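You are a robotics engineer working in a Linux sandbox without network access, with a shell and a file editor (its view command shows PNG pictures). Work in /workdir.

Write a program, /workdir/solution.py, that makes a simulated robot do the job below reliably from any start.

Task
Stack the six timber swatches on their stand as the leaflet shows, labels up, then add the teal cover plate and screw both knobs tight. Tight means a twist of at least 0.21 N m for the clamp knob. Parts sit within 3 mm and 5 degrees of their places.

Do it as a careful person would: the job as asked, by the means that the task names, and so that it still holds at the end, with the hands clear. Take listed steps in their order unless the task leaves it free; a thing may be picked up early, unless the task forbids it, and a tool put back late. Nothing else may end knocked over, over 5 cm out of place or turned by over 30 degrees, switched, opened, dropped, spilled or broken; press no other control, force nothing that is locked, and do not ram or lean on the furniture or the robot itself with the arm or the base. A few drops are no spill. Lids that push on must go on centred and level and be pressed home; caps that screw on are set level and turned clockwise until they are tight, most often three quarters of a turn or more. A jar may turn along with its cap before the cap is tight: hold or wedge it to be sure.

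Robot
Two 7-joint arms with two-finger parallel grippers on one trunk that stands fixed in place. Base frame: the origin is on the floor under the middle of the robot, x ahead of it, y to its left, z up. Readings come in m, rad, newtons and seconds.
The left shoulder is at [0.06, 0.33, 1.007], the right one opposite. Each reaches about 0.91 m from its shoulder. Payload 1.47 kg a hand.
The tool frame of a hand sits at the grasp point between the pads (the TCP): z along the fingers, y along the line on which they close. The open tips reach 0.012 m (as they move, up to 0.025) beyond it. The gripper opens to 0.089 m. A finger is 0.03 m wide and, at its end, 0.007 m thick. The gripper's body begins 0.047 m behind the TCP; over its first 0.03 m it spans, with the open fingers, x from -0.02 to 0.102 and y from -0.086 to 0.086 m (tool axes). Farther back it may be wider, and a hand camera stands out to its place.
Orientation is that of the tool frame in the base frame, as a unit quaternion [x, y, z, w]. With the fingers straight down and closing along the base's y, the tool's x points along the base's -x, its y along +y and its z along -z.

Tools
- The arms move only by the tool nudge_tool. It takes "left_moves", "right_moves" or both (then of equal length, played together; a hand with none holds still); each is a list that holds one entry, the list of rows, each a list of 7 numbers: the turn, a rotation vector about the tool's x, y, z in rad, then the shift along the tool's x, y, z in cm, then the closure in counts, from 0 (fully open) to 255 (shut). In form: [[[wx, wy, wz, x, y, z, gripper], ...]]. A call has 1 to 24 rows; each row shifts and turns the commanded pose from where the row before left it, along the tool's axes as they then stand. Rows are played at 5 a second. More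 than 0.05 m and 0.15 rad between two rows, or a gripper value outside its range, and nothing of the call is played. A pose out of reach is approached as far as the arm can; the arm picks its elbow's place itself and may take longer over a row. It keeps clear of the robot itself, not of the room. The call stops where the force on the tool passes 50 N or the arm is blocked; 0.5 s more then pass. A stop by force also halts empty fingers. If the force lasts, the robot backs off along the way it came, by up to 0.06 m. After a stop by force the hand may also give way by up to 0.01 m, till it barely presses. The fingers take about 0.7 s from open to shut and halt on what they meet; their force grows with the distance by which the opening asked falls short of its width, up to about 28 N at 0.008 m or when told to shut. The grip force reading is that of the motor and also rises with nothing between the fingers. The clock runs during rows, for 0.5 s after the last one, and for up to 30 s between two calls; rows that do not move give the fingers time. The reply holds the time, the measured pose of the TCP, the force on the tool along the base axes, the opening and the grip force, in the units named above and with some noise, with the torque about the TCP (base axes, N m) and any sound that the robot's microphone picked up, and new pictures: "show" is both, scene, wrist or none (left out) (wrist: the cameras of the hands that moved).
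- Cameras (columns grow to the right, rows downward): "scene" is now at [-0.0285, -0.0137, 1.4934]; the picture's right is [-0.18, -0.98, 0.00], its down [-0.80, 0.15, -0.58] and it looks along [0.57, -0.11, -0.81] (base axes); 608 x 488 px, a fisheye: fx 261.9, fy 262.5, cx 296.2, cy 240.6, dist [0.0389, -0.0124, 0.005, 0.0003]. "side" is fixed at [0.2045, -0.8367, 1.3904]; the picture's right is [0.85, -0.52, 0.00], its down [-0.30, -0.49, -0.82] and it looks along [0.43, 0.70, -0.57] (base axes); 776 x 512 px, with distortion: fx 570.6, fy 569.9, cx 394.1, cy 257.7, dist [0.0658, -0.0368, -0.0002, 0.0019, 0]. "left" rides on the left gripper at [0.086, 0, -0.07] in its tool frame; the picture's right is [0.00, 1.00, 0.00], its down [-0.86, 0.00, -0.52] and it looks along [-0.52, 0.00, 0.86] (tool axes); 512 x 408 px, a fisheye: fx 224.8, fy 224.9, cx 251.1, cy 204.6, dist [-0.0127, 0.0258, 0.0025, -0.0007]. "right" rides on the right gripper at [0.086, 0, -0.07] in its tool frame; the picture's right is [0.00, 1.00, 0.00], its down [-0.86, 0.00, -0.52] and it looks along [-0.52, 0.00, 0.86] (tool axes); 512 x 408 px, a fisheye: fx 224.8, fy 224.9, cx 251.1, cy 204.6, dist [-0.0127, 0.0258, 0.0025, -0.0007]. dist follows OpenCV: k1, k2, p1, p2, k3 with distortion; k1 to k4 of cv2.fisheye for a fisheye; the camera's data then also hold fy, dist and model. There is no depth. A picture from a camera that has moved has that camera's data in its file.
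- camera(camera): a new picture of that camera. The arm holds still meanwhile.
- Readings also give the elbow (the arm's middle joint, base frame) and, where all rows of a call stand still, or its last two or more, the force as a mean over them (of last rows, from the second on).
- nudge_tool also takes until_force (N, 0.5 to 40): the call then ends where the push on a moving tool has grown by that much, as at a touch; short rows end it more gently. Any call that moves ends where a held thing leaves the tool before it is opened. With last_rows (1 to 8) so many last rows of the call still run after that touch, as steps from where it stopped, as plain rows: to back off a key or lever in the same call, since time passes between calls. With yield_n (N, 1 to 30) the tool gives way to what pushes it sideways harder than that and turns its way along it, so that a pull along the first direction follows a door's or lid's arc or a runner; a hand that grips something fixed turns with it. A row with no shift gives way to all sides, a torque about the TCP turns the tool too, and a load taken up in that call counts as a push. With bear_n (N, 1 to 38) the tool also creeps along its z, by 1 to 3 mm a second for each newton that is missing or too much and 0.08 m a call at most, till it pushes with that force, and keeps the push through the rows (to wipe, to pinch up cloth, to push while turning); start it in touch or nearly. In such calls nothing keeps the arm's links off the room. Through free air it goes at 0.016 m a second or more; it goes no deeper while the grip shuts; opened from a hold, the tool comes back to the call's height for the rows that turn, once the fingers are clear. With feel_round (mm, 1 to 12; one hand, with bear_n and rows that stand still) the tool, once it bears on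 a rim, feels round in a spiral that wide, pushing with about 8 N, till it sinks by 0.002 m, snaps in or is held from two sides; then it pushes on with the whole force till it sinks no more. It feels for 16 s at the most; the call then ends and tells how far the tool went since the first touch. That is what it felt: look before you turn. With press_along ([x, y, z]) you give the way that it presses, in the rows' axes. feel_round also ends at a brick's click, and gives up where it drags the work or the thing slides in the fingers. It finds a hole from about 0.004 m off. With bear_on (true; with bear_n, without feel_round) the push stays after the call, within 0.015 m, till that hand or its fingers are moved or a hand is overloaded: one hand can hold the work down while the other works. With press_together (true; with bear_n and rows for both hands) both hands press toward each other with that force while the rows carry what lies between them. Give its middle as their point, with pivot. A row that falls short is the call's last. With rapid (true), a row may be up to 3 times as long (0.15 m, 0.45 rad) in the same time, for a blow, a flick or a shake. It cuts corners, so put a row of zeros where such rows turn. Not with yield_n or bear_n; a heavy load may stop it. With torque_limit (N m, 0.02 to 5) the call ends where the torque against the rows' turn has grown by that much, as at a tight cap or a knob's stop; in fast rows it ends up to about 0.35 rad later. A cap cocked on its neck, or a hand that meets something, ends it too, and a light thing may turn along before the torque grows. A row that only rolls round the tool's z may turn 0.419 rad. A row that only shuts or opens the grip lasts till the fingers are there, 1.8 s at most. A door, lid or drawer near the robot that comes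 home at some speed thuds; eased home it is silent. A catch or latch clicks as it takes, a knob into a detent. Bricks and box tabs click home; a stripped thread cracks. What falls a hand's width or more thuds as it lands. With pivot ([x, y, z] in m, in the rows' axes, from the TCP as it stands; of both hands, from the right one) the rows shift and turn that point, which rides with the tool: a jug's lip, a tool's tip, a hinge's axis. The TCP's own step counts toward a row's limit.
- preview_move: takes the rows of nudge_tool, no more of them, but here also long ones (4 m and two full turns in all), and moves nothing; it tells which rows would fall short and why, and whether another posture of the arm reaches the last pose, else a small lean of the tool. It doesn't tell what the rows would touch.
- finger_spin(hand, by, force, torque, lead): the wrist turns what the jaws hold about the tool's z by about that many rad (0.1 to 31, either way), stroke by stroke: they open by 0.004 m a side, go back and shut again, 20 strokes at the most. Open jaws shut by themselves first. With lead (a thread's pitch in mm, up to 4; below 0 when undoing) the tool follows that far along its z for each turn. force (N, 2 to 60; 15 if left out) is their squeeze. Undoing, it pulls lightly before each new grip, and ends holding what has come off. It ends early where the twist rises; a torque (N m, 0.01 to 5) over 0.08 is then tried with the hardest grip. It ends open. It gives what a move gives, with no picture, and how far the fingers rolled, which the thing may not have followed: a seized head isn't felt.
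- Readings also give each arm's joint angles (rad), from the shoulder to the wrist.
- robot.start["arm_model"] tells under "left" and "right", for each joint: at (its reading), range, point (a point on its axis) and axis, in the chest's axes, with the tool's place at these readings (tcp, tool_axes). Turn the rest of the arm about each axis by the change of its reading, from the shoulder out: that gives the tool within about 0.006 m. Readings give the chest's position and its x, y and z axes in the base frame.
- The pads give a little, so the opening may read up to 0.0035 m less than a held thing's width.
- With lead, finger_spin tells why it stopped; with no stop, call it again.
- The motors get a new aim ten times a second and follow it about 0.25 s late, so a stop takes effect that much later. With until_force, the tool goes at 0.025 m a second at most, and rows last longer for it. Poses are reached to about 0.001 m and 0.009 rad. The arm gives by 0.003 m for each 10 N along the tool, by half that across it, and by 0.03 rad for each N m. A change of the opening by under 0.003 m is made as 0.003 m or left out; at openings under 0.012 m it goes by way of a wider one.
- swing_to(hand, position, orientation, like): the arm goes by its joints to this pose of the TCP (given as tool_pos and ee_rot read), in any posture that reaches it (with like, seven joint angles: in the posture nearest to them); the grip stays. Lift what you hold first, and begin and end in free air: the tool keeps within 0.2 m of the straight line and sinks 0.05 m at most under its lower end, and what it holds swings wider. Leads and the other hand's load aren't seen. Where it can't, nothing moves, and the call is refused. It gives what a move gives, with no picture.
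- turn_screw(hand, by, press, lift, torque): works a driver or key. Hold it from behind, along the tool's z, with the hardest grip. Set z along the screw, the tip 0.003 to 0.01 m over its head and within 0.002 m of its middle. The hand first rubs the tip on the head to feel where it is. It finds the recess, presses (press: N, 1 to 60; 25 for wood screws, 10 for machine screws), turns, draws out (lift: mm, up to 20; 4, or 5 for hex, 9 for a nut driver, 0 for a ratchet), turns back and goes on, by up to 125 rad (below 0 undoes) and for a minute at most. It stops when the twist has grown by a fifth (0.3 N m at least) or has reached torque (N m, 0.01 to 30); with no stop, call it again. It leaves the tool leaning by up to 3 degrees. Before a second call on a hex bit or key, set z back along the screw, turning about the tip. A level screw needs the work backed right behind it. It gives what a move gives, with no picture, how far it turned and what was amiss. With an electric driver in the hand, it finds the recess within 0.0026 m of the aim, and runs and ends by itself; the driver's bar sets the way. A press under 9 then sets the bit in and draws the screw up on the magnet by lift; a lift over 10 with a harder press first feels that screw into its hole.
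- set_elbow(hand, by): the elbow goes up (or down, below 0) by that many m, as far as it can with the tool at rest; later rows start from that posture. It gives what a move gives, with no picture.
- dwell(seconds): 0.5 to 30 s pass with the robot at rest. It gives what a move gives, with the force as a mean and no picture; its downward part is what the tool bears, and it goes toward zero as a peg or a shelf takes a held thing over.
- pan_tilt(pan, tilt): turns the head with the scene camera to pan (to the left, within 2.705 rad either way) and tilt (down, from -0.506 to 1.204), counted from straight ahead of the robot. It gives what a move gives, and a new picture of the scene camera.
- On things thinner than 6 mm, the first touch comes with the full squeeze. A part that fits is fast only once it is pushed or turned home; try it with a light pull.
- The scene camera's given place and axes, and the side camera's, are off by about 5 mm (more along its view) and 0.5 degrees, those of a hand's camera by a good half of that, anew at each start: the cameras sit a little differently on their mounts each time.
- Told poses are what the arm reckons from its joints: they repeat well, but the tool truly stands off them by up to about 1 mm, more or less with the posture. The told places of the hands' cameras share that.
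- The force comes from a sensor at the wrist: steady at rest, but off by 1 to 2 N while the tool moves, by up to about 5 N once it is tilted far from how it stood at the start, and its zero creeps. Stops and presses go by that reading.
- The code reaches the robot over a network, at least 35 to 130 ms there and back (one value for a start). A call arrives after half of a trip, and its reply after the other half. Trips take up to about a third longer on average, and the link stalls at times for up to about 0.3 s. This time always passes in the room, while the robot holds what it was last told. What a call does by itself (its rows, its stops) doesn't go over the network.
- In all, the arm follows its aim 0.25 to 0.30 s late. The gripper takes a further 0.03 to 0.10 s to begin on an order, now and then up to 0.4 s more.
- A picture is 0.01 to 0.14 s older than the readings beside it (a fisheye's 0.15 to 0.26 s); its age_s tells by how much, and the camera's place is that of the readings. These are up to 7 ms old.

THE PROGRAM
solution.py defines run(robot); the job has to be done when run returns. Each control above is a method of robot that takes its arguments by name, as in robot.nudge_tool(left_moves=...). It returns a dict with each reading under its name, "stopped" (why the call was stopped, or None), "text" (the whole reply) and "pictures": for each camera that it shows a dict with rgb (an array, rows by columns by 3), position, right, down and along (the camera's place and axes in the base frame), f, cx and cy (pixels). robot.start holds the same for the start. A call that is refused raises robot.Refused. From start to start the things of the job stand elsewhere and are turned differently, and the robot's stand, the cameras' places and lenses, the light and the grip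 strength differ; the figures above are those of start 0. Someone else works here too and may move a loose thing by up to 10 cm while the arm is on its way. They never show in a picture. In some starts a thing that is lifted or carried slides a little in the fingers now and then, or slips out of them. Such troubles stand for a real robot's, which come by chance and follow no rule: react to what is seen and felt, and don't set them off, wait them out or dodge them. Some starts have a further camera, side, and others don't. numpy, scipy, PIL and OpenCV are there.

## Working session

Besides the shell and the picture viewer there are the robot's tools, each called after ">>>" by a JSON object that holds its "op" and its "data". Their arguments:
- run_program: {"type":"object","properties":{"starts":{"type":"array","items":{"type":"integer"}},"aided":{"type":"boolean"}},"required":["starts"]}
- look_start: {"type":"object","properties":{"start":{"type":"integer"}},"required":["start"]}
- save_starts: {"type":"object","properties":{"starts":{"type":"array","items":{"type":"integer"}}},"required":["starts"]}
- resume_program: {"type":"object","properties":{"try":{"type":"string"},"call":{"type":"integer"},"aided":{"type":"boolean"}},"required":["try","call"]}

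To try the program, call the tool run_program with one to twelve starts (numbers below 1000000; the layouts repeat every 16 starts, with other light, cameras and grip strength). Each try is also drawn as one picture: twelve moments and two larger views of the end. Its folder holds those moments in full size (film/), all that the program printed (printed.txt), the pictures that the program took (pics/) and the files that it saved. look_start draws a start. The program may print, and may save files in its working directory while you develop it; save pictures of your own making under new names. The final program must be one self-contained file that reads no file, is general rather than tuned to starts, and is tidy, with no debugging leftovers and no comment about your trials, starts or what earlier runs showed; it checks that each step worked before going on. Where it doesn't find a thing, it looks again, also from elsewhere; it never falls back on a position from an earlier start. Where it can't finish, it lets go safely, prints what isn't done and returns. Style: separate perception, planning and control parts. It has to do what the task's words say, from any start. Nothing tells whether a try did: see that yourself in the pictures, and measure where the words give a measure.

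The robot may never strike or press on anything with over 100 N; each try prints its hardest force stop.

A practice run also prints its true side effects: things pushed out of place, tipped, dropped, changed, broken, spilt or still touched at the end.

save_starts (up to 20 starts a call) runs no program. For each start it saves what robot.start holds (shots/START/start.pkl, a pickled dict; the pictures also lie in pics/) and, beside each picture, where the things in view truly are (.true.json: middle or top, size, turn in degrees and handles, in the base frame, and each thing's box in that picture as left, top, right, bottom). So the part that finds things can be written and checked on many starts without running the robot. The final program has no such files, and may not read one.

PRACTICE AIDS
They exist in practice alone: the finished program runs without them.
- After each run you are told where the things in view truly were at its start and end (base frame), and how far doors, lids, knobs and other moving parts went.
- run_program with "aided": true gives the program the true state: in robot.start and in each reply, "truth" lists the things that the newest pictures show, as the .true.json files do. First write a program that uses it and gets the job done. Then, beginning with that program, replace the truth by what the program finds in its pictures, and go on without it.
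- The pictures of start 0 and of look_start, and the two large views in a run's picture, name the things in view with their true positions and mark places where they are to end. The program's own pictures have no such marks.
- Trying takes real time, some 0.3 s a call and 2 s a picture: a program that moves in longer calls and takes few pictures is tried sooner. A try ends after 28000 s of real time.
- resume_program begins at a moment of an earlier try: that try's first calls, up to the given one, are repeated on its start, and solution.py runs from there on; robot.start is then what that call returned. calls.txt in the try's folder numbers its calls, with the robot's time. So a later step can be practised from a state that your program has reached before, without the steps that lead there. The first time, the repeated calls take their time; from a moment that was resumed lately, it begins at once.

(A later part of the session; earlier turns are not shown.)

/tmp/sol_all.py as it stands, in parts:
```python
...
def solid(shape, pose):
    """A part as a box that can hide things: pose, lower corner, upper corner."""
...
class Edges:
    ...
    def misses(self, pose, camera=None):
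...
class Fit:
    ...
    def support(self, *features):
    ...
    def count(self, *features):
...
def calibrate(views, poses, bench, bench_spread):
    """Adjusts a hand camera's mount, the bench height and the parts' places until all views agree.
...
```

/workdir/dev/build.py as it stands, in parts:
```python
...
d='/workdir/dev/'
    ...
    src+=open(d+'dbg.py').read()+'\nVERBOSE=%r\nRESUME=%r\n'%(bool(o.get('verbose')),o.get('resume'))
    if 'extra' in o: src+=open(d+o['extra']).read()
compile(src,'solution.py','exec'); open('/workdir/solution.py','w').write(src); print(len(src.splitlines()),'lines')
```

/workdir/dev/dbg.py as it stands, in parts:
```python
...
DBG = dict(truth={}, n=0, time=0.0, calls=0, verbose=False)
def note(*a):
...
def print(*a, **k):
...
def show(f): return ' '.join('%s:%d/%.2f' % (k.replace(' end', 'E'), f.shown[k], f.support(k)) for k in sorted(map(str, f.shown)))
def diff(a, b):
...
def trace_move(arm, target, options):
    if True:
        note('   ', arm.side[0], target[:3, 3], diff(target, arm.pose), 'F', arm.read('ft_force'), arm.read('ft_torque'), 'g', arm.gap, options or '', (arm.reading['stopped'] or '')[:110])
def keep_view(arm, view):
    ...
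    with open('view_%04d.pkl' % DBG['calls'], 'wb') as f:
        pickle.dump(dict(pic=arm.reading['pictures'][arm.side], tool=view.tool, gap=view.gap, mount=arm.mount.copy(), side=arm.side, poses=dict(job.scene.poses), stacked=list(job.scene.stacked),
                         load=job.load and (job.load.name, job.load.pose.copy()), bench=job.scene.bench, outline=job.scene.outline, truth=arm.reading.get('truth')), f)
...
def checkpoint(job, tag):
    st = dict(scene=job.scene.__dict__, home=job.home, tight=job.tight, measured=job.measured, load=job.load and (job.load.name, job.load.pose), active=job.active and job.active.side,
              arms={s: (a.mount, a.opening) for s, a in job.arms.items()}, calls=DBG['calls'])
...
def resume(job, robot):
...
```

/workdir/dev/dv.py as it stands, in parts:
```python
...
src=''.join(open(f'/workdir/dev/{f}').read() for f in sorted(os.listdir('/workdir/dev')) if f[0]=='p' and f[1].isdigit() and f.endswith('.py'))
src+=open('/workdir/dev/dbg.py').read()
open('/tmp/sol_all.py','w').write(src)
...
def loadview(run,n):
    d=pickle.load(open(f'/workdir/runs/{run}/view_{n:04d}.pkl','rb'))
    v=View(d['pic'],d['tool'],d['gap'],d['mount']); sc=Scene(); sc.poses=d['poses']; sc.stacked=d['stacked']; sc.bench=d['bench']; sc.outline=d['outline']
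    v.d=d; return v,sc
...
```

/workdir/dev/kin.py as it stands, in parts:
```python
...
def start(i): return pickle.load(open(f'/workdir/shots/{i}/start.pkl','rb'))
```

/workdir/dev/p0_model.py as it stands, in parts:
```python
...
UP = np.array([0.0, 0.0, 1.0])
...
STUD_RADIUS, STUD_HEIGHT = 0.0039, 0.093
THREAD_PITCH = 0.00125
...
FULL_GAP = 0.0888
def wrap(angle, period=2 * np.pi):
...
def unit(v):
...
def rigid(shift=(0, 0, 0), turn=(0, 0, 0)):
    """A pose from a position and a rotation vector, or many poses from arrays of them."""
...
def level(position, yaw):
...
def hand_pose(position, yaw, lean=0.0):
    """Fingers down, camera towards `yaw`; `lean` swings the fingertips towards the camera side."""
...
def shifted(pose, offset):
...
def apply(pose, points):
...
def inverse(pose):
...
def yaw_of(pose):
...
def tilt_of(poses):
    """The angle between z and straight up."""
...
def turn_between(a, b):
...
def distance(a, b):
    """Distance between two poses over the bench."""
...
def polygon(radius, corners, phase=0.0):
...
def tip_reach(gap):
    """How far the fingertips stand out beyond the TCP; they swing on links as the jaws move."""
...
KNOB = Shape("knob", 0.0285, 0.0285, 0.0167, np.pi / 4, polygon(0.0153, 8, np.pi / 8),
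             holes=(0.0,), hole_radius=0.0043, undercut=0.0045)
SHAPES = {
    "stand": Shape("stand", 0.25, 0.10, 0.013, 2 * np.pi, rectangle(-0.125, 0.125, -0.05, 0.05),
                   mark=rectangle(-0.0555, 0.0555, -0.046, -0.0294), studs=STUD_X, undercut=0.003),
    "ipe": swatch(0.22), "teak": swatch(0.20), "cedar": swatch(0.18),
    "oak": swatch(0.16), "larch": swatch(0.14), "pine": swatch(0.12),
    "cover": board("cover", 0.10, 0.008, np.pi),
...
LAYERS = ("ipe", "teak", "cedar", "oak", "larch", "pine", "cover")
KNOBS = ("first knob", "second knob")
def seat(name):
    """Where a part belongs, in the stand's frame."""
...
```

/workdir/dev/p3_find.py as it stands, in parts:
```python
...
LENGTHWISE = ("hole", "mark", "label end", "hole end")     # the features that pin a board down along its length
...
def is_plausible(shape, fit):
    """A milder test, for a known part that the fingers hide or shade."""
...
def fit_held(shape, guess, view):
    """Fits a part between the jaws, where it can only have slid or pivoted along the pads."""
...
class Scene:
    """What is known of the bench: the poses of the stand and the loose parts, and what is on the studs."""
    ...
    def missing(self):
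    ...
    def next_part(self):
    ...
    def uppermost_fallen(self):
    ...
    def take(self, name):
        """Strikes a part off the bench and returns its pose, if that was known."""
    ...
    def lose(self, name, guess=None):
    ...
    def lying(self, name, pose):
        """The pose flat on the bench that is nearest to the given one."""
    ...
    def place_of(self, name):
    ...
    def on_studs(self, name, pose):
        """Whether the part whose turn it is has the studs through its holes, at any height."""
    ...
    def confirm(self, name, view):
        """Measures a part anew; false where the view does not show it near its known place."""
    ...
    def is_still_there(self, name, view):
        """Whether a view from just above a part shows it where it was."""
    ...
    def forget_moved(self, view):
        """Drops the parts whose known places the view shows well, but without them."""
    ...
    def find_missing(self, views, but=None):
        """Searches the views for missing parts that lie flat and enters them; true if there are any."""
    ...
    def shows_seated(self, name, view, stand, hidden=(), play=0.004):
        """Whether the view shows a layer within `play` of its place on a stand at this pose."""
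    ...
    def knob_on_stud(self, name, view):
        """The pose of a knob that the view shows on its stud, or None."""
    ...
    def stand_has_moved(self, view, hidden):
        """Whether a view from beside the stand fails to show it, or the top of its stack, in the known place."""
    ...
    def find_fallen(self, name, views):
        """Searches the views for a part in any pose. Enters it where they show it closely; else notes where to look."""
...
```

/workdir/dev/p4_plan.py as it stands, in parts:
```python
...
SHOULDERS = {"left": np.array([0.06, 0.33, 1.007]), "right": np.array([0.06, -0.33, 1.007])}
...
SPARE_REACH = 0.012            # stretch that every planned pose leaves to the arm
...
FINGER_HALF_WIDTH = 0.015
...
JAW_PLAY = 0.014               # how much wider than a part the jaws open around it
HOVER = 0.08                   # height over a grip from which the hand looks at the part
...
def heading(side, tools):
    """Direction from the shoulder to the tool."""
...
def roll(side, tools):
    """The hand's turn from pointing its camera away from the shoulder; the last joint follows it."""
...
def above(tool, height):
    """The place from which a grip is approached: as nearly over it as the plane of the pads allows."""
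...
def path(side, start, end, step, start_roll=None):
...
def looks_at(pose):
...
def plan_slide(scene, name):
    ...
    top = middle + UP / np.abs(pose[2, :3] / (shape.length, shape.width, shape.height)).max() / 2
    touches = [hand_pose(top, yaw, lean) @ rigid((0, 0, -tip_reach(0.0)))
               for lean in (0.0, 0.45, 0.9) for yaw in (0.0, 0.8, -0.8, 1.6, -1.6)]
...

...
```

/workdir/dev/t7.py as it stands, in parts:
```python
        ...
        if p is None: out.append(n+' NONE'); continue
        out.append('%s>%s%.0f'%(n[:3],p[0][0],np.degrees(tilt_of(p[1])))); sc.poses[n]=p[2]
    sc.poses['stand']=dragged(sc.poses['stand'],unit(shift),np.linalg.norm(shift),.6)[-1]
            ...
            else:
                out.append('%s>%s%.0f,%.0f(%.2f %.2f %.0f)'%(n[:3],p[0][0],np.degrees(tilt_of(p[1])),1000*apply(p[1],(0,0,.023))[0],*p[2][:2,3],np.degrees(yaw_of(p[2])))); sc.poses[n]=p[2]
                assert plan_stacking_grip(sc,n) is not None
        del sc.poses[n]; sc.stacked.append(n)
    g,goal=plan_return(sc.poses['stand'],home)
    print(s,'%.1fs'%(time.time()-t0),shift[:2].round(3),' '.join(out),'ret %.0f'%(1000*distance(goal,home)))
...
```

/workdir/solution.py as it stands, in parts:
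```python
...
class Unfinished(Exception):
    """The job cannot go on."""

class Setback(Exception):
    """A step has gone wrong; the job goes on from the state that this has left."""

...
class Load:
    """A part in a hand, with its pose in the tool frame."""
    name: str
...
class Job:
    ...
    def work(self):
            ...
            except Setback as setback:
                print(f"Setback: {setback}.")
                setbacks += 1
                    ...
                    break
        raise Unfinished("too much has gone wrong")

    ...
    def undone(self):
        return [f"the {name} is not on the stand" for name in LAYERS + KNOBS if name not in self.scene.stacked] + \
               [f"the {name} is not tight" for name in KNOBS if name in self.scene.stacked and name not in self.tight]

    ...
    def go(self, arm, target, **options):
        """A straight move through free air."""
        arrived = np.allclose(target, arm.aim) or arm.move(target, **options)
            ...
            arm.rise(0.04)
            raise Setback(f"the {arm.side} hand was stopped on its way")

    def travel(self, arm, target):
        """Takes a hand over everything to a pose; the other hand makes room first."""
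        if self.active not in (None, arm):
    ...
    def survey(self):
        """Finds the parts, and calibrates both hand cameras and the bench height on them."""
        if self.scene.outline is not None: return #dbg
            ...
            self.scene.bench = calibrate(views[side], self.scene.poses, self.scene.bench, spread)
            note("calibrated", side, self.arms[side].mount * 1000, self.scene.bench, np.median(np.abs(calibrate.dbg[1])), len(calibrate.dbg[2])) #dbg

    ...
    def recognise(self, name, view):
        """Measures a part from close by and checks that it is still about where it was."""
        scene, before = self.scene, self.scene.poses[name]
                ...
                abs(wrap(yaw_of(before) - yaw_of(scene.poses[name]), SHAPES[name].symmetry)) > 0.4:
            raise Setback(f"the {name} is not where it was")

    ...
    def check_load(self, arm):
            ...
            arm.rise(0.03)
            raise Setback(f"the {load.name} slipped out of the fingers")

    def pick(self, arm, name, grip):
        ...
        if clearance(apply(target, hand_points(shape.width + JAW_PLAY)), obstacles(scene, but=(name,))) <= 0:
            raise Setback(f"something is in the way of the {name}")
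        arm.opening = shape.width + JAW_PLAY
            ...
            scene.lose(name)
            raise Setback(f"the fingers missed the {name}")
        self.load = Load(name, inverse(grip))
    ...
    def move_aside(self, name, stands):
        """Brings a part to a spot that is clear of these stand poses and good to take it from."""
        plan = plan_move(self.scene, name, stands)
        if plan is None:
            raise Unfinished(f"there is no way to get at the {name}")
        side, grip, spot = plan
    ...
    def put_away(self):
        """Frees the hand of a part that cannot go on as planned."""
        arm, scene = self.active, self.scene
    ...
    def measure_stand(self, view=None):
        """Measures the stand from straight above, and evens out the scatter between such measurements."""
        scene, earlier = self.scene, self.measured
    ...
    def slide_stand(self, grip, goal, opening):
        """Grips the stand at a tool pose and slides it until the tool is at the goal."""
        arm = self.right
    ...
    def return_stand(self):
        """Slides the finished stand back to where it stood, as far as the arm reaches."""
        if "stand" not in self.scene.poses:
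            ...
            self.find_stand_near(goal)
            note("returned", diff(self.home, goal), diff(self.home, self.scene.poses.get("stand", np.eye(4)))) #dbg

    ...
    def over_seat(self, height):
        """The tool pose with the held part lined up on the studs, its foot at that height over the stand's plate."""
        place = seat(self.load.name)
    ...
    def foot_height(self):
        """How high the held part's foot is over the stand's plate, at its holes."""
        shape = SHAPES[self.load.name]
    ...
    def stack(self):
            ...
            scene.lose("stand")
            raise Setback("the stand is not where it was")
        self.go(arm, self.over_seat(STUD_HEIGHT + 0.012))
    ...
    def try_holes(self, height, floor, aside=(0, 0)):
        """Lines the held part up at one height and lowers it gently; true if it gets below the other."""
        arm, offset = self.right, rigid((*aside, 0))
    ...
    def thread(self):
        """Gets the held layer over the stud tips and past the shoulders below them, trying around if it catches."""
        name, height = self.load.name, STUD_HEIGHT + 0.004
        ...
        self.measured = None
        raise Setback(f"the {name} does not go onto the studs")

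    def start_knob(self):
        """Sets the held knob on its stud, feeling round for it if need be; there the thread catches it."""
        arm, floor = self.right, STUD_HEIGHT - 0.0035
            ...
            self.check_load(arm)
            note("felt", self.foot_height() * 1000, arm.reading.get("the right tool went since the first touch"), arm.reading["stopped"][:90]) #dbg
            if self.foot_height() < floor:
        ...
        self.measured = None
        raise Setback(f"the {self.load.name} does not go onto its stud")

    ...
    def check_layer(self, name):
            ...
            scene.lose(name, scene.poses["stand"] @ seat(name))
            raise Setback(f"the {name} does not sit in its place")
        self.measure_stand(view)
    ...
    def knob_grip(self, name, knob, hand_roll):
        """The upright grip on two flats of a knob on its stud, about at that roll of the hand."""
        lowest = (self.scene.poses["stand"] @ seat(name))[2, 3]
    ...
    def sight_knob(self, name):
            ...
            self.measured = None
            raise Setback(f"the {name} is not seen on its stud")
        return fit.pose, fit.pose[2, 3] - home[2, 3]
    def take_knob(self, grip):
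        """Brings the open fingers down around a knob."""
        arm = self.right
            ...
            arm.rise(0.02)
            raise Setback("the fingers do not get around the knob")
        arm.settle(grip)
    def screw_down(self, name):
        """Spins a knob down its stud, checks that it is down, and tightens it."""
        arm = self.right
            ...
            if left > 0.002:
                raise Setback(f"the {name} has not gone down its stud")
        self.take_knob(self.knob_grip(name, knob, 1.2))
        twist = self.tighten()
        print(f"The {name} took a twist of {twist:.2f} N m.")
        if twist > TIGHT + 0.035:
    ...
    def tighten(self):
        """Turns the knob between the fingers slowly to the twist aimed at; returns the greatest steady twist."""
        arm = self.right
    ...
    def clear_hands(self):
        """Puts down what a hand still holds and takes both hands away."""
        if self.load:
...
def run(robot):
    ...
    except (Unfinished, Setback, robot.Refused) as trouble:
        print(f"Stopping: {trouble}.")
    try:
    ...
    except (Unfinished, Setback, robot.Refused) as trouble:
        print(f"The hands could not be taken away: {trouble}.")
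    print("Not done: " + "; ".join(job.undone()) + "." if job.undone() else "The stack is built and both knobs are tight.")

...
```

```bash
cd /workdir/dev; python - <<'EOF'
p='/workdir/dev/p4_plan.py'; s=open(p).read()
def rep(a,b):
    global s
    assert s.count(a)==1,(s.count(a),a); s=s.replace(a,b)
rep("hand_pose(top, yaw, lean) @ rigid((0, 0, -tip_reach(0.0)))","hand_pose(top, yaw, lean) @ rigid((FINGER_HALF_WIDTH * (lean > 0), 0, -tip_reach(0.0)))")
open(p,'w').write(s)
EOF
cat > p6_job.py <<'EOF'
# ======================================================================================
# The job
# ======================================================================================

MOST_STEPS, MOST_SETBACKS = 120, 35
TIGHT, TWIST_AIM = 0.21, 0.28      # N m; the aim leaves room for the sensor's noise
PARKED = {"left": hand_pose((0.42, 0.40, 1.02), 0), "right": hand_pose((0.42, -0.42, 1.02), 0)}
SURVEY = [(side, hand_pose((0.56, y, 0.96), 0, np.radians(25)))
          for side, y in (("left", 0.16), ("right", -0.42), ("right", -0.13))]
CALIBRATION = {"right": [hand_pose((0.66, -0.16, 0.90), yaw) for yaw in np.radians([110, 0, -110])],
               "left": [hand_pose((0.68, 0.20, 0.89), yaw) for yaw in np.radians([80, -80])]}
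CLOSER_LOOKS = [[(side, hand_pose((0.62, y, 0.92), yaw, np.radians(15))) for yaw in (0.0, 0.9, -0.9)]
                for side, y in (("right", -0.25), ("right", -0.05), ("right", -0.48), ("left", 0.08), ("left", 0.28))]
OVER_STAND = hand_pose((0, 0, STUD_HEIGHT + 0.045), 0)
HOLE_SEARCH = [(0, 0), *polygon(0.0008, 6)[[0, 3, 1, 4, 2, 5]], *polygon(0.0015, 6, np.pi / 6)]


class Unfinished(Exception):
    """The job cannot go on."""


class Setback(Exception):
    """A step has gone wrong; the job goes on from the state that this has left."""


@dataclass
class Load:
    """A part in a hand, with its pose in the tool frame."""
    name: str
    pose: np.ndarray
    fallen: bool                   # it was not taken from lying flat

    @property
    def shape(self):
        return SHAPES[self.name]

    @property
    def width(self):
        return span(self.shape, inverse(self.pose))


class Job:
    def __init__(self, robot):
        self.arms = {side: Arm(robot, side) for side in SHOULDERS}
        self.right = self.arms["right"]
        self.active = None             # the arm that is out over the bench
        self.load = None
        self.scene = Scene()
        self.tight = []
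        self.misses = Counter()        # grips that have failed in a row, per part
        self.home = None               # where the stand stood before it was drawn closer
        self.measured = None           # the stand's pose as last measured from straight above

    def work(self):
        self.survey()
        setbacks = 0
        for _ in range(MOST_STEPS):
            checkpoint(self, "%04d" % DBG["calls"]) #dbg
            try:
                if len(self.tight) == len(KNOBS):
                    return self.return_stand()
                self.next_step()
            except Setback as setback:
                print(f"Setback: {setback}.")
                setbacks += 1
                if setbacks > MOST_SETBACKS:
                    break
        raise Unfinished("too much has gone wrong")

    def next_step(self):
        scene, name = self.scene, self.scene.next_part()
        loose = [knob for knob in KNOBS if knob in scene.stacked and knob not in self.tight]
        if self.load:
            self.put_away()
        elif scene.fallen and "stand" in scene.poses:
            self.rescue(scene.uppermost_fallen())
        elif scene.missing():
            self.locate()
        elif building_reach(scene.poses["stand"]) < SPARE_REACH:
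            self.draw_stand_closer()
        elif self.measured is not scene.poses["stand"]:
            self.measure_stand()
        elif loose:
            self.screw_down(loose[0])
        elif self.misses[name] > 1 or (grip := plan_stacking_grip(scene, name)) is None:
            self.move_aside(name, [scene.poses["stand"]])
        else:
            self.pick(self.right, name, grip)
            self.stack()

    def undone(self):
        return [f"the {name} is not on the stand" for name in LAYERS + KNOBS if name not in self.scene.stacked] + \
               [f"the {name} is not tight" for name in KNOBS if name in self.scene.stacked and name not in self.tight]

    # ---- Getting about ----

    def go(self, arm, target, **options):
        """A straight move through free air."""
        chaos(self, arm, target) #dbg
        arrived = np.allclose(target, arm.aim) or arm.move(target, **options)
        self.check_load(arm)
        if not arrived:
            arm.rise(0.04)
            raise Setback(f"the {arm.side} hand was stopped on its way")

    def travel(self, arm, target):
        """Takes a hand over everything to a pose; the other hand makes room first."""
        if self.active not in (None, arm):
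            self.park()
        self.active = arm
        if distance(arm.aim, target) > 0.012 or np.linalg.norm(turn_between(arm.aim, target)) > 0.1:
            if self.load:
                points = np.vstack([hand_points(arm.gap), apply(self.load.pose, self.load.shape.rims)])
                height = crossing_height(arm.side, arm.aim, target, points, self.scene.bench, obstacles(self.scene))
                heights = max(height, arm.aim[2, 3]), height
            else:
                heights = [max(self.scene.bench + STUD_HEIGHT + 0.05, pose[2, 3]) for pose in (arm.aim, target)]
            for pose, height in zip((arm.aim, target), heights):
                self.go(arm, shifted(pose, (height - pose[2, 3]) * UP))
        self.go(arm, target)

    def park(self):
        if self.active:
            self.travel(self.active, PARKED[self.active.side])
            self.active = None

    def look_from(self, side, pose):
        arm = self.arms[side]
        if arm.aim[2, 3] < self.scene.bench + STUD_HEIGHT + 0.02:      # the jaws open only once they are clear
            self.travel(arm, pose)
        arm.opening = FULL_GAP
        self.travel(arm, pose)
        if arm.gap < FULL_GAP - 0.004:
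            arm.jaws(FULL_GAP)
        return arm.look()

    # ---- Finding things ----

    def survey(self):
        """Finds the parts, and calibrates both hand cameras and the bench height on them."""
        if self.scene.outline is not None: return #dbg
        self.right.move(PARKED["right"])
        views = {"left": [], "right": []}
        for side, pose in SURVEY:
            views[side].append(self.look_from(side, pose))
            if side == "left" or len(views[side]) == 2:
                views[side] += [self.look_from(side, pose) for pose in CALIBRATION[side]]
        self.scene.find_missing(views["left"][:1] + views["right"][:2])
        if self.scene.missing():
            self.scene.find_missing(views["left"][1:] + views["right"][2:])
        for side, spread in (("right", 0.002), ("left", 0.0003)):
            self.scene.bench = calibrate(views[side], self.scene.poses, self.scene.bench, spread)
            note("calibrated", side, self.arms[side].mount * 1000, self.scene.bench, np.median(np.abs(calibrate.dbg[1])), len(calibrate.dbg[2])) #dbg
        if self.scene.missing():
            self.scene.find_missing(views["left"] + views["right"])

    def locate(self):
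        """Looks for the missing parts where they were last and then all over the bench, until one turns up."""
        def suspected():
            return [looks_at(self.scene.last_seen[name]) for name in self.scene.missing() if name in self.scene.last_seen]

        for looks in [*suspected(), SURVEY[::-1], *CLOSER_LOOKS]:
            if self.search(looks) or any(self.search(closer) for closer in suspected()):
                return
        raise Unfinished(f"the {self.scene.missing()[0]} is nowhere to be seen")

    def search(self, looks):
        """Takes these looks; true as soon as they show a missing part."""
        scene, views = self.scene, []
        for side, pose in looks:
            views.append(self.look_from(side, pose))
            if scene.find_missing(views[-1:]):
                return True
        if any(scene.find_fallen(name, views) for name in scene.missing() if name != "stand"):
            return True
        for view in views:
            scene.forget_moved(view)
        return scene.find_missing(views)

    def update(self, view):
        """Takes in what a view shows of the other parts. A fallen part may cover others, so those are not given up."""
        if not self.scene.missing() and not self.scene.fallen:
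            self.scene.forget_moved(view)
        if self.scene.missing():
            self.scene.find_missing([view])

    def recognise(self, name, view):
        """Measures a part from close by and checks that it is still about where it was."""
        scene, before, fallen = self.scene, self.scene.poses[name], name in self.scene.fallen
        if not scene.confirm(name, view):
            scene.lose(name)
            self.misses[name] += 1
        self.update(view)
        if name not in scene.poses or fallen != (name in scene.fallen) or distance(before, scene.poses[name]) > 0.012 or \
                abs(wrap(yaw_of(before) - yaw_of(scene.poses[name]), SHAPES[name].symmetry)) > 0.4:
            raise Setback(f"the {name} is not where it was")

    # ---- Taking and putting down ----

    def check_load(self, arm):
        if self.load and arm.gap < self.load.width - 0.008:
            load, self.load = self.load, None
            note("SLIPPED", load.name, arm.gap, (arm.pose @ load.pose)[:3, 3], np.degrees(yaw_of(arm.pose @ load.pose))) #dbg
            self.scene.lose(load.name, arm.pose @ load.pose)
            arm.rise(0.03)
            raise Setback(f"the {load.name} slipped out of the fingers")

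    def grasp(self, arm, name, grip):
        """Shuts the fingers on a part, and checks by feel and by sight that they hold it as meant."""
        shape, scene = SHAPES[name], self.scene
        self.recognise(name, self.look_from(arm.side, above(scene.poses[name] @ grip, HOVER)))
        target, width = scene.poses[name] @ grip, span(shape, grip)
        if clearance(apply(target, hand_points(width + JAW_PLAY)), obstacles(scene, but=(name,))) <= 0:
            raise Setback(f"something is in the way of the {name}")
        arm.opening = width + JAW_PLAY
        self.go(arm, above(target, 0.028))
        if scene.is_still_there(name, arm.look()) and \
                (arm.move(target, step=0.005, until_force=4) or arm.pose[2, 3] < target[2, 3] + 0.002):
            arm.settle(target, tolerance=0.0007)
            arm.jaws(0.0)
            note("gripped", name, arm.gap, arm.read("ft_force"), diff(target, arm.pose)) #dbg
            load = Load(name, inverse(grip), name in scene.fallen)
            load.pose[[0, 2], 3] = (inverse(arm.pose) @ scene.poses[name])[[0, 2], 3]
            load.pose = max((load.pose @ level((0, 0, 0), turn) for turn in turns(shape)), key=lambda pose: pose[0, 0])
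            if abs(arm.gap - width) < 0.004 and (load.fallen or is_plausible(shape, self.fit_load(arm.look(), load))):
                scene.take(name)
                self.load, self.misses[name] = load, 0
                return
            arm.jaws(max(arm.gap, width) + JAW_PLAY)
        arm.move(above(arm.aim, 0.05))
        scene.lose(name)
        self.misses[name] += 1
        raise Setback(f"the fingers missed the {name}")

    def pick(self, arm, name, grip):
        self.grasp(arm, name, grip)
        self.go(arm, shifted(arm.aim, 0.03 * UP), step=0.015)

    @staticmethod
    def fit_load(view, load):
        """Finds how a held part sits between the fingers now."""
        fit = fit_held(load.shape, view.tool @ load.pose, view)
        note("held", load.name, diff(view.tool @ load.pose, fit.pose), "%.2f %.2f" % (fit.support(), fit.support(*LENGTHWISE)), show(fit)) #dbg
        if is_plausible(load.shape, fit):
            load.pose = inverse(view.tool) @ fit.pose
        return fit

    def measure_load(self, arm):
        """Looks at the held part anew; returns the picture, and whether the part could be made out."""
        view = arm.look()
        self.check_load(arm)
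        return view, not self.load.fallen and is_plausible(self.load.shape, self.fit_load(view, self.load))

    def put_down(self, arm, place):
        """Lets the held part go at a pose on the bench; it is looked for anew unless it is sure to lie there."""
        load, scene = self.load, self.scene
        self.travel(arm, shifted(place @ inverse(load.pose), 0.03 * UP))
        _, seen = self.measure_load(arm)
        target = place @ inverse(load.pose)
        if seen:
            self.go(arm, shifted(target, 0.012 * UP))
        arm.move(shifted(target, -0.004 * UP), step=0.003, until_force=3)
        self.check_load(arm)
        if seen and arm.pose[2, 3] < target[2, 3] + 0.004:
            scene.poses[load.name] = scene.lying(load.name, arm.pose @ load.pose)
        else:
            scene.lose(load.name, arm.pose @ load.pose)
        self.load = None
        arm.jaws(max(load.width + JAW_PLAY, 0.04))
        arm.move(shifted(arm.aim, (0.1 if load.fallen else 0.05) * unit(UP - arm.aim[:3, 2])))

    def move_aside(self, name, stands):
        """Brings a part to a spot that is clear of these stand poses and good to take it from."""
        plan = plan_move(self.scene, name, stands)
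        if (plan is None or self.misses[name] > 2) and (slide := plan_slide(self.scene, name)):
            return self.slide_part(name, *slide)
        if plan is None:
            raise Unfinished(f"there is no way to get at the {name}")
        side, grip, place = plan
        note("move", name, side, "lean", 180 - np.degrees(tilt_of(self.scene.poses[name] @ grip)), "x", grip[0, 3], "to", place[:3, 3], np.degrees(yaw_of(place)), "tilt", np.degrees(tilt_of(place)), "hand", 180 - np.degrees(tilt_of(place @ grip))) #dbg
        self.pick(self.arms[side], name, grip)
        self.put_down(self.arms[side], place)

    def slide_part(self, name, side, touch, shift):
        """Draws a part that the fingers do not get around into the open."""
        arm, self.misses[name] = self.arms[side], 0
        note("slide", name, side, touch[:3, 3], shift) #dbg
        self.recognise(name, self.look_from(side, shifted(touch, HOVER * UP)))
        arm.jaws(0.0)
        self.go(arm, shifted(touch, 0.02 * UP))
        if not arm.move(shifted(touch, -0.005 * UP), step=0.003, until_force=2):
            arm.drag(shift, 4)
        self.scene.lose(name, shifted(self.scene.poses[name], shift))
        arm.rise(0.04)

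    def rescue(self, name):
        """Lays a fallen part flat on the bench or, if it hangs on the studs in its turn, slides it down them."""
        scene = self.scene
        if name in LAYERS and scene.on_studs(name, scene.poses[name]):
            grips = [scene.poses[name] @ grip for grip in stacking_grips(name)]
            tool = max(grips, key=lambda tool: tool[:3, 0] @ scene.poses["stand"][:3, 0])
            self.grasp(self.right, name, inverse(scene.poses[name]) @ tool)
            self.right.move(self.over_seat(self.foot_height()), step=0.002)
            self.seat_layer()
        else:
            self.move_aside(name, [scene.poses["stand"]])

    def put_away(self):
        """Frees the hand of a part that cannot go on as planned."""
        arm, scene, load = self.active, self.scene, self.load
        arm.rise(max(scene.bench + STUD_HEIGHT + 0.05 - arm.aim[2, 3], 0.005), step=0.01)
        view, _ = self.measure_load(arm)
        if "stand" not in scene.poses:
            scene.find_missing([view], but=load.name)
        stands = [scene.poses["stand"] if "stand" in scene.poses else scene.last_seen["stand"]]
        place = FreeSpots(scene, load.name, arm.pose @ load.pose, stands).best(arm.side, inverse(load.pose), 0.001)
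        if place is None:
            raise Unfinished(f"there is no room to put the {load.name} down")
        self.put_down(arm, place)

    # ---- The stand ----

    def measure_stand(self, view=None):
        """Measures the stand from straight above, and evens out the scatter between such measurements."""
        scene, earlier = self.scene, self.measured
        self.recognise("stand", view or self.look_from("right", scene.poses["stand"] @ OVER_STAND))
        now = scene.poses["stand"]
        if earlier is not None and distance(earlier, now) < 0.0012 and np.linalg.norm(turn_between(earlier, now)) < 0.008:
            scene.poses["stand"] = earlier @ rigid(0.3 * (inverse(earlier) @ now)[:3, 3], 0.3 * turn_between(earlier, now))
        self.measured = scene.poses["stand"]

    def slide_stand(self, grip, goal, opening):
        """Grips the stand at a tool pose and slides it until the tool is at the goal."""
        arm = self.right
        arm.opening = opening
        self.go(arm, grip @ rigid((0, 0, -0.055)))
        if arm.move(grip, step=0.005, until_force=4):
            arm.jaws(0.0)
            arm.move(shifted(goal, 0.005 * unit(goal[:3, 3] - grip[:3, 3])), step=0.005)
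            arm.move(arm.pose)
            arm.jaws(opening)
        arm.move(arm.aim @ rigid((0, 0, -0.08)))
        arm.jaws(FULL_GAP)

    def draw_stand_closer(self):
        """Clears a part out of the stand's way or, once that is free, draws the stand closer."""
        scene = self.scene
        shift, swept = plan_drag(scene)
        note("drag", shift, in_the_way(scene, swept), building_reach(scene.poses["stand"])) #dbg
        if hindrances := in_the_way(scene, swept):
            return self.move_aside(hindrances[0], swept)
        self.recognise("stand", self.look_from("right", stand_grip(scene)[0] @ rigid((0, 0, -0.08))))
        if scene.missing() or in_the_way(scene, swept):
            return
        if self.home is None:
            self.home = scene.poses["stand"]
        grip, opening = stand_grip(scene)
        self.slide_stand(grip, shifted(grip, shift + 0.003 * unit(shift)), opening)
        self.find_stand_near(dragged(scene.poses["stand"], unit(shift), np.linalg.norm(shift), 0.6)[-1])

    def find_stand_near(self, guess):
        self.scene.poses["stand"] = guess
        view = self.right.look()
        if not self.scene.confirm("stand", view):
            self.scene.lose("stand")
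        self.update(view)

    def return_stand(self):
        """Slides the finished stand back to where it stood, as far as the arm reaches."""
        scene = self.scene
        for _ in range(3 if self.home is not None else 0):
            if "stand" not in scene.poses:
                self.locate()
            goal = plan_return(scene.poses["stand"], self.home)
            note("returned", diff(self.home, goal), diff(self.home, scene.poses["stand"])) #dbg
            if distance(scene.poses["stand"], goal) < 0.015 and np.linalg.norm(turn_between(scene.poses["stand"], goal)) < 0.15:
                return
            self.recognise("stand", self.look_from("right", scene.poses["stand"] @ ACROSS_STACK @ rigid((0, 0, -0.08))))
            grip, opening = stand_grip(scene)
            self.slide_stand(grip, goal @ ACROSS_STACK, opening)
            self.find_stand_near(goal)

    # ---- Stacking ----

    def over_seat(self, height):
        """The tool pose with the held part lined up on the studs, its foot at that height over the stand's plate."""
        place = seat(self.load.name)
        place[2, 3] = height + self.load.shape.height
        return self.scene.poses["stand"] @ place @ inverse(self.load.pose)

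    def foot_height(self):
        """How high the held part's foot is over the stand's plate, at its holes."""
        return apply(inverse(self.scene.poses["stand"]) @ self.right.pose @ self.load.pose, self.load.shape.foot)[2]

    def stack(self):
        """Puts the held part onto the studs, after a look from beside them at both."""
        arm, scene, load = self.right, self.scene, self.load
        aside = -(0.075 + load.shape.width / 2) * scene.poses["stand"][:3, 1]
        self.travel(arm, shifted(self.over_seat(STUD_HEIGHT + 0.015), aside))
        view, seen = self.measure_load(arm)
        if not seen and load.name in LAYERS:
            raise Setback(f"the {load.name} has shifted in the fingers")
        if scene.stand_has_moved(view, [solid(load.shape, view.tool @ load.pose)]):
            scene.lose("stand")
            raise Setback("the stand is not where it was")
        self.go(arm, self.over_seat(STUD_HEIGHT + 0.012))
        if load.name in KNOBS:
            self.start_knob()
            self.leave_on_studs()
        else:
            self.thread()
            self.seat_layer()

    def leave_on_studs(self):
        load, self.load = self.load, None
        self.scene.stacked.append(load.name)
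        self.right.jaws(load.width + JAW_PLAY)

    def try_holes(self, height, floor, aside=(0, 0)):
        """Lines the held part up at one height and lowers it gently; true if it gets below the other."""
        arm, offset = self.right, rigid((*aside, 0))
        self.measure_load(arm)
        arm.settle(offset @ self.over_seat(height), apply(self.load.pose, self.load.shape.foot))
        self.check_load(arm)
        arm.move(offset @ self.over_seat(floor - 0.006), step=0.002, until_force=2.5)
        self.check_load(arm)
        if self.foot_height() >= floor: note("BLOCKED", self.load.name, self.foot_height() * 1000, aside) #dbg
        return self.foot_height() < floor

    def thread(self):
        """Gets the held layer over the stud tips and past the shoulders below them, trying around if it catches."""
        name, height = self.load.name, STUD_HEIGHT + 0.004
        floor = max(STUD_HEIGHT - 0.017, seat(name)[2, 3] - SHAPES[name].height + 0.003)
        for aside in HOLE_SEARCH:
            if self.try_holes(height, floor, aside):
                return
            height = self.foot_height() + 0.005
            self.right.rise(0.005)
        self.measured = None
        raise Setback(f"the {name} does not go onto the studs")

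    def seat_layer(self):
        """Slides the held layer down the studs until it rests, lets go, and checks from above that it sits."""
        arm, scene, name = self.right, self.scene, self.load.name
        rest = seat(name)[2, 3] - SHAPES[name].height
        for _ in range(5):
            chaos(self, arm, shifted(arm.aim, (rest + .004 - self.foot_height()) * UP), True) #dbg
            arm.rise(rest - 0.003 - self.foot_height(), step=0.004, until_force=5)
            self.check_load(arm)
            note("lowered", name, (self.foot_height() - rest) * 1000, arm.read("ft_force")) #dbg
            if self.foot_height() < rest + 0.002:
                break
            self.measure_load(arm)
            arm.move(self.over_seat(self.foot_height() + 0.001), step=0.002)
        self.leave_on_studs()
        arm.rise(STUD_HEIGHT + 0.035 - seat(name)[2, 3])
        view = self.look_from("right", scene.poses["stand"] @ OVER_STAND)
        if not scene.shows_seated(name, view, scene.poses["stand"], play=0.0025):
            scene.lose(name, scene.place_of(name))
            raise Setback(f"the {name} does not sit in its place")
        self.measure_stand(view)

    # ---- The knobs ----

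    def start_knob(self):
        """Sets the held knob on its stud, feeling round for it if need be; there the thread catches it."""
        arm, floor = self.right, STUD_HEIGHT - 0.0035
        for _ in range(3):
            if self.try_holes(STUD_HEIGHT + 0.004, floor):
                return
            arm.play([arm.aim], bear_n=6, feel_round=3)
            self.check_load(arm)
            note("felt", self.foot_height() * 1000, arm.reading.get("the right tool went since the first touch"), arm.reading["stopped"][:90]) #dbg
            if self.foot_height() < floor:
                return
            arm.rise(0.008, step=0.003, until_force=5)
        self.measured = None
        raise Setback(f"the {self.load.name} does not go onto its stud")

    def knob_grip(self, name, knob, hand_roll):
        """The upright grip on two flats of a knob on its stud, about at that roll of the hand."""
        yaw = heading("right", knob) + hand_roll
        yaw += wrap(yaw_of(knob) - yaw, KNOB.symmetry)
        return level((*knob[:2, 3], max(knob[2, 3], self.scene.place_of(name)[2, 3]) + 0.0018), yaw) @ grip_at(KNOB, 0, 0, 0)

    def sight_knob(self, name):
        """Looks at a knob on its stud, from farther up if the hand shades it; returns its pose and the way it has to go."""
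        arm, place = self.right, self.scene.place_of(name)
        arm.opening = KNOB.width + JAW_PLAY
        for height, turn in ((0.035, 0.0), (0.06, 0.0), (0.06, 1.0), (0.06, 2.0)):
            over = hand_pose(place[:3, 3] + height * UP, yaw_of(place) + turn)
            if distance(arm.aim, place) < 0.01:
                self.go(arm, shifted(arm.aim, (over[2, 3] - arm.aim[2, 3]) * UP))
            self.travel(arm, over)
            if (knob := self.scene.knob_on_stud(name, arm.look())) is not None:
                return knob, knob[2, 3] - place[2, 3]
        self.scene.lose(name, place)
        self.measured = None
        raise Setback(f"the {name} is not seen on its stud")

    def take_knob(self, grip):
        """Brings the open fingers down around a knob."""
        arm = self.right
        self.go(arm, shifted(grip, (arm.aim[2, 3] - grip[2, 3]) * UP))
        if not arm.move(grip, step=0.004, until_force=4):
            arm.rise(0.02)
            raise Setback("the fingers do not get around the knob")
        arm.settle(grip)

    def screw_down(self, name):
        """Spins a knob down its stud, checks that it is down, and tightens it."""
        arm = self.right
        knob, left = self.sight_knob(name)
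        if left > 0.0015:
            self.take_knob(self.knob_grip(name, knob, 0.0))
            for turn in range(1, int(left / THREAD_PITCH) + 3):
                if not arm.spin(2 * np.pi, 0.2):
                    break
                arm.settle(self.knob_grip(name, level(knob[:3, 3] - turn * THREAD_PITCH * UP, yaw_of(arm.pose)),
                                          roll("right", arm.pose)))
            knob, left = self.sight_knob(name)
            if left > 0.003:
                raise Setback(f"the {name} has not gone down its stud")
        self.take_knob(self.knob_grip(name, knob, 1.2))
        twist = self.tighten()
        print(f"The {name} took a twist of {twist:.2f} N m.")
        if twist > TIGHT + 0.035:
            self.tight.append(name)
        arm.rise(0.03)

    def tighten(self):
        """Turns the knob between the fingers slowly to the twist aimed at; returns the greatest steady twist."""
        arm = self.right
        zero = np.mean([arm.twist(0.0) for _ in range(4)])
        arm.jaws(0.0)
        gap, twists, greatest = arm.gap, [], 0.0
        while greatest < TWIST_AIM and roll("right", arm.aim) > -1.7 and arm.gap < gap + 0.001:
            twists.append(arm.twist(0.05 if greatest > 0.12 else 0.1) - zero)
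            greatest = max(greatest, sum(twists[-4:]) / 4)
        note("twists", zero, np.round(twists, 2).tolist(), gap, arm.gap, arm.read("ft_force")) #dbg
        arm.jaws(KNOB.width + JAW_PLAY)
        return greatest

    def clear_hands(self):
        """Puts down what a hand still holds and takes both hands away."""
        if self.load:
            self.put_away()
        self.park()


def run(robot):
    job = Job(robot)
    job = resume(job, robot) #dbg
    try:
        job.work()
    except (Unfinished, Setback, robot.Refused) as trouble:
        print(f"Stopping: {trouble}.")
    try:
        job.clear_hands()
    except (Unfinished, Setback, robot.Refused) as trouble:
        print(f"The hands could not be taken away: {trouble}.")
    print("Not done: " + "; ".join(job.undone()) + "." if job.undone() else "The stack is built and both knobs are tight.")
EOF
python - <<'EOF'
p='/workdir/dev/dbg.py'; s=open(p).read()
s=s.replace("load=job.load and (job.load.name, job.load.pose), active","load=job.load and (job.load.name, job.load.pose, job.load.fallen), active")
s=s.replace("stacked=list(job.scene.stacked),","stacked=list(job.scene.stacked), fallen=set(job.scene.fallen),")
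s+='''
CHAOS = 0
def chaos(job, arm, target, studs=False):
    if not CHAOS or not job.load or np.allclose(target, arm.aim): return
    rng = DBG.setdefault('rng', np.random.default_rng(int(arm.robot.start['pictures']['scene']['rgb'].sum())))
    length = np.linalg.norm((target - arm.aim)[:3, 3])
    if DBG.get('drops', 0) >= 6 or rng.random() > CHAOS * (.7 if studs else min(1, .15 + length / .15)): return
    DBG['drops'] = DBG.get('drops', 0) + 1
    poses = path(arm.side, arm.aim, target, .003 if studs else .012)
    arm.play(list(poses[:rng.integers(len(poses)) + 1]))
    note('CHAOS', job.load.name, (arm.pose @ job.load.pose)[:3, 3], 'studs' if studs else '')
    arm.jaws(job.load.width + .02); arm.rise(.02); arm.jaws(0)
    job.check_load(arm)
'''
open(p,'w').write(s)
p='/workdir/dev/build.py'; s=open(p).read()
s=s.replace("    if 'extra' in o","    src+='CHAOS=%s\\n'%o.get('chaos',0)\n    if 'extra' in o"); open(p,'w').write(s)
p='/workdir/dev/dv.py'; s=open(p).read()
s=s.replace("sc.stacked=d['stacked'];","sc.stacked=d['stacked']; sc.fallen=d.get('fallen',set());"); open(p,'w').write(s)
EOF
sed -i 's/np.degrees(tilt_of(p\[1\]))/180-np.degrees(tilt_of(p[1]))/g; s/g,goal=plan_return/goal=plan_return/' t7.py; time python t7.py
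```

```text
0 8.4s [-0.049  0.009] sec>r0 cov>r0 | tea>l12,0(0.61 0.07 55) oak>l0,0(0.62 0.09 19) lar>l12,0(0.61 0.10 -6) ret 0
1 10.9s [-0.05  0.  ] fir>r0 sec>r0 cov>r0 | ipe>r0,0(0.75 -0.41 1) tea>l0,0(0.60 0.12 -73) ced>r0,0(0.71 -0.51 9) oak>l0,0(0.58 0.12 -68) lar>l12,0(0.61 0.10 -3) ret 0
2 9.5s [-0.079  0.014] sec>r0 cov>r0 | tea>l0,0(0.58 0.11 80) oak>l0,0(0.58 0.12 -71) lar>l0,0(0.61 0.10 22) ret 44
3 12.8s [-0.066 -0.024] sec>r0 cov>r0 | tea>l0,0(0.58 0.09 73) ced>r12,0(0.71 -0.51 1) oak>l0,0(0.58 0.12 68) lar>l0,0(0.62 0.09 8) ret 0
4 16.5s [-0.11  0.  ] fir>r0 sec>r0 cov>r0 | ipe>r12,0(0.75 -0.44 -29) tea>l0,0(0.57 0.04 86) oak>l0,0(0.62 0.09 8) lar>l0,0(0.61 0.10 6) ret 0
5 16.5s [-0.11  0.  ] fir>r0 sec>r0 cov>r0 | tea>l0,0(0.60 0.07 69) oak>l0,0(0.58 0.12 71) lar>l12,0(0.62 0.09 11) ret 0
6 9.8s [-0.079  0.014] cov>r0 | tea>l0,0(0.56 0.05 92) ced>r12,0(0.71 -0.53 12) oak>l0,0(0.56 0.06 87) lar>l0,0(0.60 0.11 57) ret 15
7 7.5s [-0.056 -0.021] cov>r0 | tea>l0,0(0.57 0.04 92) oak>l0,0(0.62 0.09 9) lar>l0,0(0.61 0.10 4) ret 8
8 6.2s [-0.049 -0.009] cov>r0 | tea>l0,0(0.60 0.12 -67) oak>l12,0(0.58 0.12 68) lar>l0,0(0.61 0.10 13) ret 0
9 6.6s [-0.049  0.009] cov>r0 | tea>l0,0(0.60 0.11 -67) oak>l12,0(0.62 0.07 18) lar>l0,0(0.61 0.10 0) ret 0
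10 11.6s [-0.047 -0.017] sec>r0 cov>r0 | tea>l0,0(0.57 0.10 -86) ced>r24,0(0.71 -0.51 -16) oak>l0,0(0.57 0.10 -90) lar>l0,0(0.62 0.09 -2) ret 0
11 13.3s [-0.09  0.  ] sec>r0 cov>r0 | tea>l12,0(0.56 0.04 92) oak>l0,0(0.62 0.07 19) lar>l0,0(0.61 0.10 6) ret 16
12 11.6s [-0.06  0.  ] sec>r0 cov>r0 | tea>l0,0(0.56 0.10 90) ced>r12,0(0.71 -0.51 -28) oak>l0,0(0.56 0.15 -93) lar>l0,0(0.61 0.10 9) ret 11
13 8.8s [-0.06  0.  ] cov>r0 | tea>l0,0(0.61 0.10 -67) oak>l0,0(0.62 0.09 12) lar>l0,0(0.62 0.09 4) pin>r0,25(0.73 -0.34 1) ret 19
14 4.8s [-0.078 -0.045] | tea>r12,0(0.73 -0.36 30) ced>r0,0(0.71 -0.50 3) oak>l0,0(0.62 0.07 -5) lar>l0,0(0.61 0.10 -7) ret 16
15 8.7s [-0.08  0.  ] fir>r0 sec>r0 | tea>r12,0(0.68 -0.39 -6) ced>r12,0(0.71 -0.51 0) oak>l0,0(0.62 0.07 12) lar>l0,0(0.61 0.10 0) ret 0
real	2m43.880s
user	2m41.997s
sys	0m2.044s
```

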